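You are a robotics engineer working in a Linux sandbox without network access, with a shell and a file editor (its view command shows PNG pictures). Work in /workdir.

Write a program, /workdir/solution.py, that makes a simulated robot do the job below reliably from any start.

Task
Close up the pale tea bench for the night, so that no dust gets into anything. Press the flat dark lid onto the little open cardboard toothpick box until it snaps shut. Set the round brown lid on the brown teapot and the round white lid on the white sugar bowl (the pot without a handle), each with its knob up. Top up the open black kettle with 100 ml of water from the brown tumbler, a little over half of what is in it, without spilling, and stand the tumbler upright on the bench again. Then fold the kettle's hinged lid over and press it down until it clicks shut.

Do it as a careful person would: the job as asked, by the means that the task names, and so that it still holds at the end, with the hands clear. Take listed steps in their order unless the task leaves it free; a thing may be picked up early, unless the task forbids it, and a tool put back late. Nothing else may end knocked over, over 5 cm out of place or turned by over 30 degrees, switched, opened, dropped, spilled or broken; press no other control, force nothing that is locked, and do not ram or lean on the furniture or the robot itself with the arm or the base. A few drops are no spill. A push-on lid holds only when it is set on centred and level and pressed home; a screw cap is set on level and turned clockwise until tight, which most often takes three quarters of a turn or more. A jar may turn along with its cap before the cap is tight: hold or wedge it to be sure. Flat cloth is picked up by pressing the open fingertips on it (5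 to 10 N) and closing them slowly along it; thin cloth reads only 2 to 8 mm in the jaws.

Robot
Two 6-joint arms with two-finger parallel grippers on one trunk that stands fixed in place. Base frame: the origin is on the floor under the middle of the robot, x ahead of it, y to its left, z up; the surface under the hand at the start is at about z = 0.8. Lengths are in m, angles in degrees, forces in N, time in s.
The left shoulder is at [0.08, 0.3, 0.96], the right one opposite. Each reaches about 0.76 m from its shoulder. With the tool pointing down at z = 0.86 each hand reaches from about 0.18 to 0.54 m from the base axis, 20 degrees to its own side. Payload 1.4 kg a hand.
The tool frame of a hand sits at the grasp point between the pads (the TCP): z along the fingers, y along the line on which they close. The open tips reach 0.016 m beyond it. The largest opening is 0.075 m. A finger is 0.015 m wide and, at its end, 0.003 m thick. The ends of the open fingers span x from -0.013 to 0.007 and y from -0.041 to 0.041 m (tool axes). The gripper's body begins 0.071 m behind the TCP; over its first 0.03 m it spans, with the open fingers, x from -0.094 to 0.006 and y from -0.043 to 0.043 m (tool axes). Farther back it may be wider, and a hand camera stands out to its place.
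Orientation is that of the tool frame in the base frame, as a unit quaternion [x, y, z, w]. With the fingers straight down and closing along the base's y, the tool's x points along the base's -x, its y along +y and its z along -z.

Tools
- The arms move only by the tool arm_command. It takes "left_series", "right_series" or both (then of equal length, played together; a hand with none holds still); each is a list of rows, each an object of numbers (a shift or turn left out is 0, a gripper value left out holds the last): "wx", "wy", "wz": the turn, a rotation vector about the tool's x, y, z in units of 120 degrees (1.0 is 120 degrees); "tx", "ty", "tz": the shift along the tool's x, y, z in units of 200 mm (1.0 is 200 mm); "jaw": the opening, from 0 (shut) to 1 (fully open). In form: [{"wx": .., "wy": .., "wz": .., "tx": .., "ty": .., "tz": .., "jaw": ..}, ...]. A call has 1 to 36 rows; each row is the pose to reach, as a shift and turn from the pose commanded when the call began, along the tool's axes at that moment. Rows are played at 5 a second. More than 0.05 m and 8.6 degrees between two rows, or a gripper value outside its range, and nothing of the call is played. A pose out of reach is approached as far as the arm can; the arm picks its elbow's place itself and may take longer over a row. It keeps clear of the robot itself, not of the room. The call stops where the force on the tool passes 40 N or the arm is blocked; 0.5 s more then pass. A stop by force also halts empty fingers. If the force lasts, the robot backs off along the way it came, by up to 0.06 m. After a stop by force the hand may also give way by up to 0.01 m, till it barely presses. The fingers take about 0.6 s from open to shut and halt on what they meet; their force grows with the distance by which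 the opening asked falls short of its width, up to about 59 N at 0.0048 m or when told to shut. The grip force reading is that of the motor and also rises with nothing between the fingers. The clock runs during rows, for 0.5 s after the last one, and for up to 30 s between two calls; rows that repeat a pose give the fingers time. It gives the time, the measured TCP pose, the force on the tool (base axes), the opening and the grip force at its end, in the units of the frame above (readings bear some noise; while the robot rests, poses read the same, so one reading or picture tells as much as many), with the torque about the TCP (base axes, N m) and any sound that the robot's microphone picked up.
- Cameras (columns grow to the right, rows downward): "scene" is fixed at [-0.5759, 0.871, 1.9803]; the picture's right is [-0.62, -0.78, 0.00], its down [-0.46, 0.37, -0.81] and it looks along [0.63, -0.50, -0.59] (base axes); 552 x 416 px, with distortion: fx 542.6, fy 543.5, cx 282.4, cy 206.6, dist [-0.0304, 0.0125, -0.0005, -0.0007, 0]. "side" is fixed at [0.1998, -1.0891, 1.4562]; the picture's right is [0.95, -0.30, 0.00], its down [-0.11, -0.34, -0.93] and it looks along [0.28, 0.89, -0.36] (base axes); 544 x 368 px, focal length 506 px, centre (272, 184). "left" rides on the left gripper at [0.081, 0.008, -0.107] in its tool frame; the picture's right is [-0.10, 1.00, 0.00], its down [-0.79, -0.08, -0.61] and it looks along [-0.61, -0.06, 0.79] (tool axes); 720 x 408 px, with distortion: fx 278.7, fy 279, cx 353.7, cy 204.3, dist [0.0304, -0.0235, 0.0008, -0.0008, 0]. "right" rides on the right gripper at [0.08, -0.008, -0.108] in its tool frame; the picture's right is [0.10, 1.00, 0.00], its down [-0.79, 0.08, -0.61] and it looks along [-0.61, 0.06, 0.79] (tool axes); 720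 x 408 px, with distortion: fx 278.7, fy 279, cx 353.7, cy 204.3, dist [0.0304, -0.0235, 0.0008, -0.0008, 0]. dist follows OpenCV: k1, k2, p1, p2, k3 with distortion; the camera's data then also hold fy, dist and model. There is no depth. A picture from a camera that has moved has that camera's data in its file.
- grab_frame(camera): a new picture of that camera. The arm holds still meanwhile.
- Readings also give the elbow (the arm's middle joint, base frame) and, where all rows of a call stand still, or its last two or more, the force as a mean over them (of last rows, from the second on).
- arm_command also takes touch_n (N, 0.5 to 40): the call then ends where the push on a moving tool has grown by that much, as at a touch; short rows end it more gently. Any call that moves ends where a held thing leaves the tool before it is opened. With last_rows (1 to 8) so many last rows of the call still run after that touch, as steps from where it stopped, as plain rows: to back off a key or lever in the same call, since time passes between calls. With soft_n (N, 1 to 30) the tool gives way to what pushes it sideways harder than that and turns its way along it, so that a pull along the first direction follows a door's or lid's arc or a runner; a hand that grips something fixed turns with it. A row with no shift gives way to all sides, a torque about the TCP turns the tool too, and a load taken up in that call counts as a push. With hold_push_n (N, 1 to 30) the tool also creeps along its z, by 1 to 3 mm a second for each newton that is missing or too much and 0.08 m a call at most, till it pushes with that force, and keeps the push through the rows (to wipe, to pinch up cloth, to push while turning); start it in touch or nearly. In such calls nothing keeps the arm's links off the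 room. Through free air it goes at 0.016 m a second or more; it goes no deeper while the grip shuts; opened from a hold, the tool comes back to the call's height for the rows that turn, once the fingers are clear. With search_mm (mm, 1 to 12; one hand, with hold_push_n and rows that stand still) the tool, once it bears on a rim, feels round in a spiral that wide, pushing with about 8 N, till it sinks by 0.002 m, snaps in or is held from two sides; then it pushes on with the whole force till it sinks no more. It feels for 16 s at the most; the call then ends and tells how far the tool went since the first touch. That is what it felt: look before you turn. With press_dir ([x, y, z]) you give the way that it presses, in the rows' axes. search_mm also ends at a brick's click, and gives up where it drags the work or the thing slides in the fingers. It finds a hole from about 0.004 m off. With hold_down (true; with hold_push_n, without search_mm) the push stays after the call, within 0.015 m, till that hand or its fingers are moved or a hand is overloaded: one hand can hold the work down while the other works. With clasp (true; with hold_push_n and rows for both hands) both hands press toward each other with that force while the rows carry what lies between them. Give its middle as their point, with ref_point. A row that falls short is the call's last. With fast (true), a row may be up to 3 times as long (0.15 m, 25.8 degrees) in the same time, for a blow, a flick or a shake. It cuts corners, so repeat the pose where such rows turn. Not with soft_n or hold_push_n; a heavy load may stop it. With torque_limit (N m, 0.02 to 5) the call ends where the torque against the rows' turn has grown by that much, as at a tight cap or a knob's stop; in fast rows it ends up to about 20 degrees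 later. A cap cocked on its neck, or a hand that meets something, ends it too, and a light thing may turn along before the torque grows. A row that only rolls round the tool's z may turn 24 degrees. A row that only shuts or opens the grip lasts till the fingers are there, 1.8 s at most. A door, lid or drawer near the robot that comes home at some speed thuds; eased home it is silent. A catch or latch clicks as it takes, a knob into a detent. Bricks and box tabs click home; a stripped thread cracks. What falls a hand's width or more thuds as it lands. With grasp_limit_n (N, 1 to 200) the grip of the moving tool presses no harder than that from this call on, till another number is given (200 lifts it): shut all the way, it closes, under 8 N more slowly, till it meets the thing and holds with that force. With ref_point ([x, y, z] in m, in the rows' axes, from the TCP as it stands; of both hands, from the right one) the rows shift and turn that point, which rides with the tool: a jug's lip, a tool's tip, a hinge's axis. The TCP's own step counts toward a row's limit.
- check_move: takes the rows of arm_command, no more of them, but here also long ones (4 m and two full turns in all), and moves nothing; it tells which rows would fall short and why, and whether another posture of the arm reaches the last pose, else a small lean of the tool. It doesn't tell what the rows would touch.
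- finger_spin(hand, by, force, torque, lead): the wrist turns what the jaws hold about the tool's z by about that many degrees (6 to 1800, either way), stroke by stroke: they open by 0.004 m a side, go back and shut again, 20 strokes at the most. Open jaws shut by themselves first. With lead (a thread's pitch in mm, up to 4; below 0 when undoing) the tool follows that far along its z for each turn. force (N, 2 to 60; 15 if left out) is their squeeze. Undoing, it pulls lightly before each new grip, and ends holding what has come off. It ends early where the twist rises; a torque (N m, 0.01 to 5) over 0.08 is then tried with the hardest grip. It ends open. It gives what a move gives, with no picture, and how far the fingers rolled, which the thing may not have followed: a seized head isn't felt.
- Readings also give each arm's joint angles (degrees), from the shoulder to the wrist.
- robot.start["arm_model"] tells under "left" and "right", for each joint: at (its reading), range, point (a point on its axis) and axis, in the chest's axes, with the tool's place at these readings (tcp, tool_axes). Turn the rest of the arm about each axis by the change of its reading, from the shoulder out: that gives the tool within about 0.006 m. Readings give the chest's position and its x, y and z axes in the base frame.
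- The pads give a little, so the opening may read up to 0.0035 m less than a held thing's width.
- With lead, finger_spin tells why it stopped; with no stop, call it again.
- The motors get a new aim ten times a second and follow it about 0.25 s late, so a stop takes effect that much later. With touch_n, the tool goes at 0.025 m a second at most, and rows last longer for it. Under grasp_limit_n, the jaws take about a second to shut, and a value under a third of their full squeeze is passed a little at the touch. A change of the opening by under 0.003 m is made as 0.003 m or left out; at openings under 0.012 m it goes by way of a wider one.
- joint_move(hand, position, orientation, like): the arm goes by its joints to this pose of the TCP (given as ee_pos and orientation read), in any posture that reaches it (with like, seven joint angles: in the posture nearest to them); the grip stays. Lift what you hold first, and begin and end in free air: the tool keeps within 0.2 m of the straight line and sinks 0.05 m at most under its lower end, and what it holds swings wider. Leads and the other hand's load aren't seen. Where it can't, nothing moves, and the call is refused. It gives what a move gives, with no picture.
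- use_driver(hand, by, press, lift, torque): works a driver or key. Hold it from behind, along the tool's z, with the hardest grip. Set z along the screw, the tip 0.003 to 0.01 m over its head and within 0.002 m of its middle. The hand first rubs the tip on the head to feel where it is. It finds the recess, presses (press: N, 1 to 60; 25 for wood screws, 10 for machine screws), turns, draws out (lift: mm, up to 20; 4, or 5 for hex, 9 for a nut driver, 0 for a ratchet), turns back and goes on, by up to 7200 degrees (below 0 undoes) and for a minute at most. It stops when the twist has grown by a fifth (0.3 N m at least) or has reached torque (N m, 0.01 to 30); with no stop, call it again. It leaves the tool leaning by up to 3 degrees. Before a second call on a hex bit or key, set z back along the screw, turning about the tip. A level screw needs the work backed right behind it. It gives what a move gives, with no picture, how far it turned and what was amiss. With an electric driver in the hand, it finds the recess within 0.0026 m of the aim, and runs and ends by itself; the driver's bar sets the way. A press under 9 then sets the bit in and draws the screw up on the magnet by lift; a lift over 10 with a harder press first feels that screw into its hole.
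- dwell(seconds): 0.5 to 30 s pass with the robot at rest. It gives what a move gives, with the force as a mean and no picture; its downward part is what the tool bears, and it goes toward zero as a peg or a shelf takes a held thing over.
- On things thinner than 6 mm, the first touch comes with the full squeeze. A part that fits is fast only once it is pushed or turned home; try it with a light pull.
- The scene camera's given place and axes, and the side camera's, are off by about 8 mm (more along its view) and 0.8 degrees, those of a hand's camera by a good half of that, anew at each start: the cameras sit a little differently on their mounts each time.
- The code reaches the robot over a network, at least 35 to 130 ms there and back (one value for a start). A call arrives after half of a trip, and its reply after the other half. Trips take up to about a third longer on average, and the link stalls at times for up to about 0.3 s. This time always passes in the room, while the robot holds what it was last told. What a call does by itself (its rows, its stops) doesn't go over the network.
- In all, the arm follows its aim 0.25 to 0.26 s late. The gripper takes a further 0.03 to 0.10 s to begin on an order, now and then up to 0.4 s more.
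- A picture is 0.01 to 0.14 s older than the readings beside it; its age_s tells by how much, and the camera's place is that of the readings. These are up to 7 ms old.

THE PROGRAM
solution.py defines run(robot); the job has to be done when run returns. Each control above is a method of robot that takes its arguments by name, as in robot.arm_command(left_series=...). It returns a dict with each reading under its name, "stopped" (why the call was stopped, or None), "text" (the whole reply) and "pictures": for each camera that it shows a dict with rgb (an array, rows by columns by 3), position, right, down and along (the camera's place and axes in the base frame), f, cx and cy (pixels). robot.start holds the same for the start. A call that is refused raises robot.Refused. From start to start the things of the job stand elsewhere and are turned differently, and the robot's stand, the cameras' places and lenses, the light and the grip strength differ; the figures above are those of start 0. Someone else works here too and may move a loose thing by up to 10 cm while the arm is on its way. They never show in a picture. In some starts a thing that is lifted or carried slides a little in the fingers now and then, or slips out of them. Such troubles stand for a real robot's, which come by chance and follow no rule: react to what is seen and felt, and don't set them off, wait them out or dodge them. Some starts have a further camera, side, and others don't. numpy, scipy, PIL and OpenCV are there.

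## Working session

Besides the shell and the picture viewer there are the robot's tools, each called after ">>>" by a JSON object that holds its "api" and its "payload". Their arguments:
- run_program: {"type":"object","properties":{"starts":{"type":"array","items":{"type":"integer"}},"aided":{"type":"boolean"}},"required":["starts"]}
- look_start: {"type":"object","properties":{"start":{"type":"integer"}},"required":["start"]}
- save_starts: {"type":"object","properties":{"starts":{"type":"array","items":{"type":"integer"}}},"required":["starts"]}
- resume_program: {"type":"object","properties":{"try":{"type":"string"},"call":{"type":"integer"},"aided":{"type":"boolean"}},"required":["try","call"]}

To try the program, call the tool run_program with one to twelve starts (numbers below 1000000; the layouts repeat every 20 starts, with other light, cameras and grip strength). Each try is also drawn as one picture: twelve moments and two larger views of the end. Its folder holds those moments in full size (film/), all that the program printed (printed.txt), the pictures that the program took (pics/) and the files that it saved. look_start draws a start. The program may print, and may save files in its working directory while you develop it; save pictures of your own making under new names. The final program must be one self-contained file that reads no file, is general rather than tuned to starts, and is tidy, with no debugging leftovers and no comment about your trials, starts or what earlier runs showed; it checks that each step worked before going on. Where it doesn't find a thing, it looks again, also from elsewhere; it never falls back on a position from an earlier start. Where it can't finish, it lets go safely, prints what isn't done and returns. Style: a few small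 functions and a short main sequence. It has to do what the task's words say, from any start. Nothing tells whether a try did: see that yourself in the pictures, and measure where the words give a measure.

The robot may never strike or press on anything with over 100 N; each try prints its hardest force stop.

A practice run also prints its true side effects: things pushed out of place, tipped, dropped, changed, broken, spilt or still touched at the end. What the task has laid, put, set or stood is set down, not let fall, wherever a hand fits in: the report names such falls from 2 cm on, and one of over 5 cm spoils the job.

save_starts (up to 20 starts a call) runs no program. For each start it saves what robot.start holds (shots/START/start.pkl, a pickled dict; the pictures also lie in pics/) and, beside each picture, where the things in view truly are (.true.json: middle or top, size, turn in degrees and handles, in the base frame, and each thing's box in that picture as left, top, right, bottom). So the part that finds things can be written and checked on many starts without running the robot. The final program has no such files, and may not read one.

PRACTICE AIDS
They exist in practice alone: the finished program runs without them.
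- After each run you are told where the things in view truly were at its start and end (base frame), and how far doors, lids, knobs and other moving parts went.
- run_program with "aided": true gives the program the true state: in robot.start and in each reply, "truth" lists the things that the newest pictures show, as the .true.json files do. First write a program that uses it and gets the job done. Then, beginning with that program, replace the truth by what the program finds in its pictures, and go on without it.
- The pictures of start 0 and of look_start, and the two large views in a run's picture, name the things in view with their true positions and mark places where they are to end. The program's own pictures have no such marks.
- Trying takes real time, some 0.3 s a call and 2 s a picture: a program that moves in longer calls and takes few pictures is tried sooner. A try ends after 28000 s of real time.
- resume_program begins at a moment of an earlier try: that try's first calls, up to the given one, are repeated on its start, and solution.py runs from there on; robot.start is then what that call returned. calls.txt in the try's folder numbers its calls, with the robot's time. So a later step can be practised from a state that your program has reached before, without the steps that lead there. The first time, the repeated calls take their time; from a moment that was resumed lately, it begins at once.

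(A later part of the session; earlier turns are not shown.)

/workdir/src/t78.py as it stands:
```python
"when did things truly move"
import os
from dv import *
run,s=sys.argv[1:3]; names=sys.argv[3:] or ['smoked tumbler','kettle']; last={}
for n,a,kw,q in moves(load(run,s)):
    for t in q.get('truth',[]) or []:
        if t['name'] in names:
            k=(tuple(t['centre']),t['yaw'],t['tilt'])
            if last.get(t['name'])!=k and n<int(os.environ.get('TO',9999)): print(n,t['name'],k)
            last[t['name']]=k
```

>>> {"api": "run_program", "payload": {"starts": [69,62,86], "aided": true}}

```text
start 69: the program ran to its end; ended at 474 s after 261 calls; force stops 0; side effects: none; picture: runs/066_start69/film.png
truly, at the start (base frame, m): empty toothpick box middle [0.384, 0.052, 0.81], turned -66.0 degrees; teapot lid middle [0.418, -0.354, 0.816], turned 138.0 degrees; brown teapot middle [0.61, -0.285, 0.847], turned -14.0 degrees; sugar bowl lid middle [0.431, -0.068, 0.818], turned 84.0 degrees; sugar bowl middle [0.579, -0.141, 0.832], turned 6.0 degrees; smoked tumbler middle [0.58, 0.23, 0.865], turned 90.0 degrees; kettle middle [0.64, 0.037, 0.914], turned -90.0 degrees; tea bench top [0.58, -0.2, 0.8], turned 90.0 degrees; kettle lid middle [0.641, 0.015, 1.072], turned to 82.0 degrees (shut 0.0, open 82.0); white guest towel middle [0.474, 0.29, 0.812], its own corners [[0.528, 0.228, 0.803], [0.531, 0.233, 0.809], [0.553, 0.247, 0.807], [0.529, 0.226, 0.819]], 29% lying open; toothpick box lid middle [0.43, 0.13, 0.804], turned 90.0 degrees; towel warmer switch middle [0.588, 0.49, 0.834], turned to -7.0 degrees (shut -7.0, open 7.0); blue teacup middle [0.5, -0.6, 0.836], turned -140.0 degrees; kettle switch middle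 [0.543, 0.013, 0.838], turned to 0.0 degrees (shut 0.0, open 14.0); kettle base middle [0.64, 0.068, 0.811], turned -90.0 degrees; towel chest top drawer middle [0.565, 0.56, 0.646], slid to 0.0 (shut 0.0, open 0.37)
truly, at the end (base frame, m): empty toothpick box middle [0.391, 0.047, 0.81], turned -67.0 degrees; teapot lid middle [0.615, -0.286, 0.903], turned 93.0 degrees; brown teapot middle [0.61, -0.285, 0.847], turned -14.0 degrees; sugar bowl lid middle [0.58, -0.14, 0.876], turned 83.0 degrees; sugar bowl middle [0.579, -0.141, 0.832], turned 6.0 degrees; smoked tumbler middle [0.584, 0.229, 0.865], turned 92.0 degrees; kettle middle [0.64, 0.036, 0.914], turned -90.0 degrees; tea bench top [0.58, -0.2, 0.8], turned 90.0 degrees; kettle lid middle [0.641, 0.064, 1.015], turned to -0.0 degrees (shut 0.0, open 82.0); white guest towel middle [0.474, 0.29, 0.812], its own corners [[0.528, 0.228, 0.803], [0.531, 0.233, 0.809], [0.553, 0.247, 0.807], [0.529, 0.226, 0.819]], 29% lying open; toothpick box lid middle [0.391, 0.047, 0.817], turned 114.0 degrees; towel warmer switch middle [0.588, 0.49, 0.834], turned to -7.0 degrees (shut -7.0, open 7.0); blue teacup middle [0.5, -0.6, 0.836], turned -140.0 degrees; kettle switch middle [0.544, 0.012, 0.838], turned to 0.0 degrees (shut 0.0, open 14.0)
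truly, parts that move: kettle lid turns from 0 (shut) to 82 (open) degrees: 82 at the start, -0 to 82 on the way, -0 at the end; towel warmer switch turns from -7 (shut) to 7 (open) degrees: -7 at the start, -7 to -7 on the way, -7 at the end; kettle switch turns from 0 (shut) to 14 (open) degrees: 0 at the start, 0 to 0 on the way, 0 at the end; towel chest top drawer slides from 0 (shut) to 370 (open) mm: 0 at the start, 0 to 0 on the way, 0 at the end; towel warmer door turns from 0 (shut) to 110 (open) degrees: 0 at the start, 0 to 0 on the way, 0 at the end; teapot cupboard left door turns from 0 (shut) to 95 (open) degrees: 0 at the start, 0 to 0 on the way, 0 at the end; teapot cupboard right door turns from 0 (shut) to 95 (open) degrees: 0 at the start, 0 to 0 on the way, 0 at the end; dial turns from 0 (shut) to 355 (open) degrees: 0 at the start, 0 to 0 on the way, 0 at the end
Poured 106 ml into the kettle.
The tea bench is closed up.

start 62: the program ran to its end; ended at 424 s after 244 calls; force stops 0; side effects: none; picture: runs/066_start62/film.png
truly, at the start (base frame, m): empty toothpick box middle [0.408, 0.073, 0.81], turned 57.0 degrees; teapot lid middle [0.414, -0.223, 0.816], turned -40.0 degrees; brown teapot middle [0.562, -0.295, 0.847], turned 108.0 degrees; sugar bowl lid middle [0.408, -0.049, 0.818], turned 41.0 degrees; sugar bowl middle [0.702, -0.103, 0.832], turned 149.0 degrees; smoked tumbler middle [0.58, 0.28, 0.865], turned 90.0 degrees; kettle middle [0.64, 0.087, 0.914], turned -90.0 degrees; tea bench top [0.58, -0.15, 0.8], turned 90.0 degrees; kettle lid middle [0.641, 0.065, 1.072], turned to 82.0 degrees (shut 0.0, open 82.0); white guest towel middle [0.474, 0.34, 0.812], its own corners [[0.528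, 0.278, 0.803], [0.531, 0.283, 0.809], [0.553, 0.297, 0.807], [0.529, 0.276, 0.819]], 29% lying open; toothpick box lid middle [0.43, 0.18, 0.804], turned 90.0 degrees; blue teacup middle [0.5, -0.55, 0.836], turned -140.0 degrees; kettle switch middle [0.543, 0.063, 0.838], turned to 0.0 degrees (shut 0.0, open 14.0); towel warmer switch middle [0.588, 0.54, 0.834], turned to -7.0 degrees (shut -7.0, open 7.0); kettle base middle [0.64, 0.118, 0.811], turned -90.0 degrees; tea tray middle [0.54, -0.64, 0.825], turned 90.0 degrees
truly, at the end (base frame, m): empty toothpick box middle [0.408, 0.081, 0.81], turned 57.0 degrees; teapot lid middle [0.564, -0.292, 0.903], turned -25.0 degrees; brown teapot middle [0.562, -0.295, 0.847], turned 108.0 degrees; sugar bowl lid middle [0.705, -0.102, 0.876], turned -20.0 degrees; sugar bowl middle [0.705, -0.101, 0.832], turned 147.0 degrees; smoked tumbler middle [0.584, 0.28, 0.865], turned 90.0 degrees; kettle middle [0.64, 0.087, 0.914], turned -90.0 degrees; tea bench top [0.58, -0.15, 0.8], turned 90.0 degrees; kettle lid middle [0.64, 0.114, 1.015], turned to -0.0 degrees (shut 0.0, open 82.0); white guest towel middle [0.474, 0.34, 0.812], its own corners [[0.528, 0.278, 0.803], [0.531, 0.283, 0.809], [0.553, 0.297, 0.807], [0.529, 0.276, 0.819]], 29% lying open; toothpick box lid middle [0.408, 0.081, 0.817], turned 57.0 degrees; blue teacup middle [0.5, -0.55, 0.836], turned -140.0 degrees; kettle switch middle [0.543, 0.063, 0.838], turned to 0.0 degrees (shut 0.0, open 14.0)
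truly, parts that move: kettle lid turns from 0 (shut) to 82 (open) degrees: 82 at the start, -0 to 82 on the way, -0 at the end; kettle switch turns from 0 (shut) to 14 (open) degrees: 0 at the start, 0 to 0 on the way, 0 at the end; towel warmer switch turns from -7 (shut) to 7 (open) degrees: -7 at the start, -7 to -7 on the way, -7 at the end; teapot cupboard left door turns from 0 (shut) to 95 (open) degrees: 0 at the start, 0 to 0 on the way, 0 at the end; dial turns from 0 (shut) to 355 (open) degrees: 0 at the start, 0 to 0 on the way, 0 at the end; towel warmer door turns from 0 (shut) to 110 (open) degrees: 0 at the start, 0 to 0 on the way, 0 at the end
Poured 102 ml into the kettle.
The tea bench is closed up.

start 86: the program ran to its end; ended at 447 s after 267 calls; force stops 0; side effects: none; picture: runs/066_start86/film.png
truly, at the start (base frame, m): empty toothpick box middle [0.464, 0.141, 0.81], turned 110.0 degrees; teapot lid middle [0.504, -0.13, 0.816], turned 112.0 degrees; brown teapot middle [0.653, -0.272, 0.847], turned -13.0 degrees; sugar bowl lid middle [0.46, 0.015, 0.818], turned 53.0 degrees; sugar bowl middle [0.7, -0.071, 0.832], turned -81.0 degrees; smoked tumbler middle [0.63, 0.33, 0.865], turned 90.0 degrees; kettle middle [0.69, 0.137, 0.914], turned -90.0 degrees; tea bench top [0.63, -0.1, 0.8], turned 90.0 degrees; kettle lid middle [0.691, 0.115, 1.072], turned to 82.0 degrees (shut 0.0, open 82.0); toothpick box lid middle [0.48, 0.23, 0.804], turned 90.0 degrees; white guest towel middle [0.524, 0.39, 0.812], its own corners [[0.578, 0.328, 0.803], [0.581, 0.333, 0.809], [0.603, 0.347, 0.807], [0.579, 0.326, 0.819]], 29% lying open; blue teacup middle [0.55, -0.5, 0.836], turned -140.0 degrees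; kettle switch middle [0.593, 0.113, 0.838], turned to 0.0 degrees (shut 0.0, open 14.0); kettle base middle [0.69, 0.168, 0.811], turned -90.0 degrees; tea tray middle [0.59, -0.59, 0.825], turned 90.0 degrees; towel warmer switch middle [0.638, 0.59, 0.834], turned to -7.0 degrees (shut -7.0, open 7.0)
truly, at the end (base frame, m): empty toothpick box middle [0.465, 0.151, 0.81], turned 109.0 degrees; teapot lid middle [0.658, -0.272, 0.903], turned 82.0 degrees; brown teapot middle [0.653, -0.272, 0.847], turned -13.0 degrees; sugar bowl lid middle [0.701, -0.071, 0.876], turned 8.0 degrees; sugar bowl middle [0.7, -0.071, 0.832], turned -81.0 degrees; smoked tumbler middle [0.632, 0.33, 0.865], turned 90.0 degrees; kettle middle [0.69, 0.136, 0.914], turned -90.0 degrees; tea bench top [0.63, -0.1, 0.8], turned 90.0 degrees; kettle lid middle [0.691, 0.164, 1.015], turned to -0.0 degrees (shut 0.0, open 82.0); toothpick box lid middle [0.465, 0.151, 0.817], turned 110.0 degrees; white guest towel middle [0.524, 0.39, 0.812], its own corners [[0.578, 0.328, 0.803], [0.581, 0.333, 0.809], [0.603, 0.347, 0.807], [0.579, 0.326, 0.819]], 29% lying open; blue teacup middle [0.55, -0.5, 0.836], turned -140.0 degrees; kettle switch middle [0.594, 0.113, 0.838], turned to 0.0 degrees (shut 0.0, open 14.0)
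truly, parts that move: kettle lid turns from 0 (shut) to 82 (open) degrees: 82 at the start, -0 to 82 on the way, -0 at the end; kettle switch turns from 0 (shut) to 14 (open) degrees: 0 at the start, 0 to 0 on the way, 0 at the end; towel warmer switch turns from -7 (shut) to 7 (open) degrees: -7 at the start, -7 to -7 on the way, -7 at the end; teapot cupboard left door turns from 0 (shut) to 95 (open) degrees: 0 at the start, 0 to 0 on the way, 0 at the end; dial turns from 0 (shut) to 355 (open) degrees: 0 at the start, 0 to 0 on the way, 0 at the end
Poured 105 ml into the kettle.
The tea bench is closed up.
```

```bash
cd /workdir/src; export OMP_NUM_THREADS=1; python3 t88.py 66 2>&1 | head -4 | cut -c1-110; for s in 62 86; do echo == $s; grep -A12 "close_on right sugar" ../runs/066_start$s/notes.txt | grep -v "survey$\|let_go\|check_rim\|tumbler\|measure" | cut -c1-150; done; python3 t78.py 66 62 "sugar bowl" | head
```

```text
66 62 cmd 74.2 est max 74.4 true-est -0.15 at42 0.1 left 79.9 grip 58 w 65.6 [ 0.3  0.2 -0.2 -0.4  1.7  3.4]
66 69 cmd 74.6 est max 74.9 true-est -0.07 at42 0.2 left 73.8 grip 48 w 65.3 [-0.   0.3 -0.2  1.6  0.7 -2.5]
66 86 cmd 74.1 est max 74.3 true-est -0.12 at42 -0.6 left 78.5 grip 51 w 64.9 [-0.1  0.3 -0.3 -0.1  1.2 -0.1]
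est-cmd 0.08 sd 0.05 true-est -0.11 sd 0.03
== 62
118 t197 p21 close_on right sugar lid w18.9 lean53 [ 0.3  0.7  0.8 -0.  -0.3  0.2]
128 t208 p24 confirm sugar bowl True [ 702.4 -103.7]
130 t209 p25 check_hold True [ 0.1  0.5  0.   0.  -0.1 -0.1]
139 t219 p25 lower 0.8 [ 4.8  1.7  1.   0.4 -1.3  0. ] [-5.7 -1.2  1.3]
== 86
146 t225 p26 close_on right sugar lid w18.7 lean53 [ 0.6  0.6  0.3  0.  -0.2 -0. ]
153 t234 p28 confirm sugar bowl True [699.2 -71.2]
155 t235 p29 check_hold True [-0.2  0.6 -0.3 -0.2  0.4  0.1]
165 t245 p29 lower 0.4 [ 1.3  0.7  0.4  0.2 -0.3  0.1] [-1.2 -1.3  0.5]
1 sugar bowl ((0.702, -0.103, 0.832), 149.0, 0)
138 sugar bowl ((0.703, -0.102, 0.833), 148.0, 0)
139 sugar bowl ((0.706, -0.102, 0.833), 147.0, 1)
140 sugar bowl ((0.706, -0.101, 0.833), 147.0, 1)
141 sugar bowl ((0.705, -0.101, 0.832), 147.0, 0)
```

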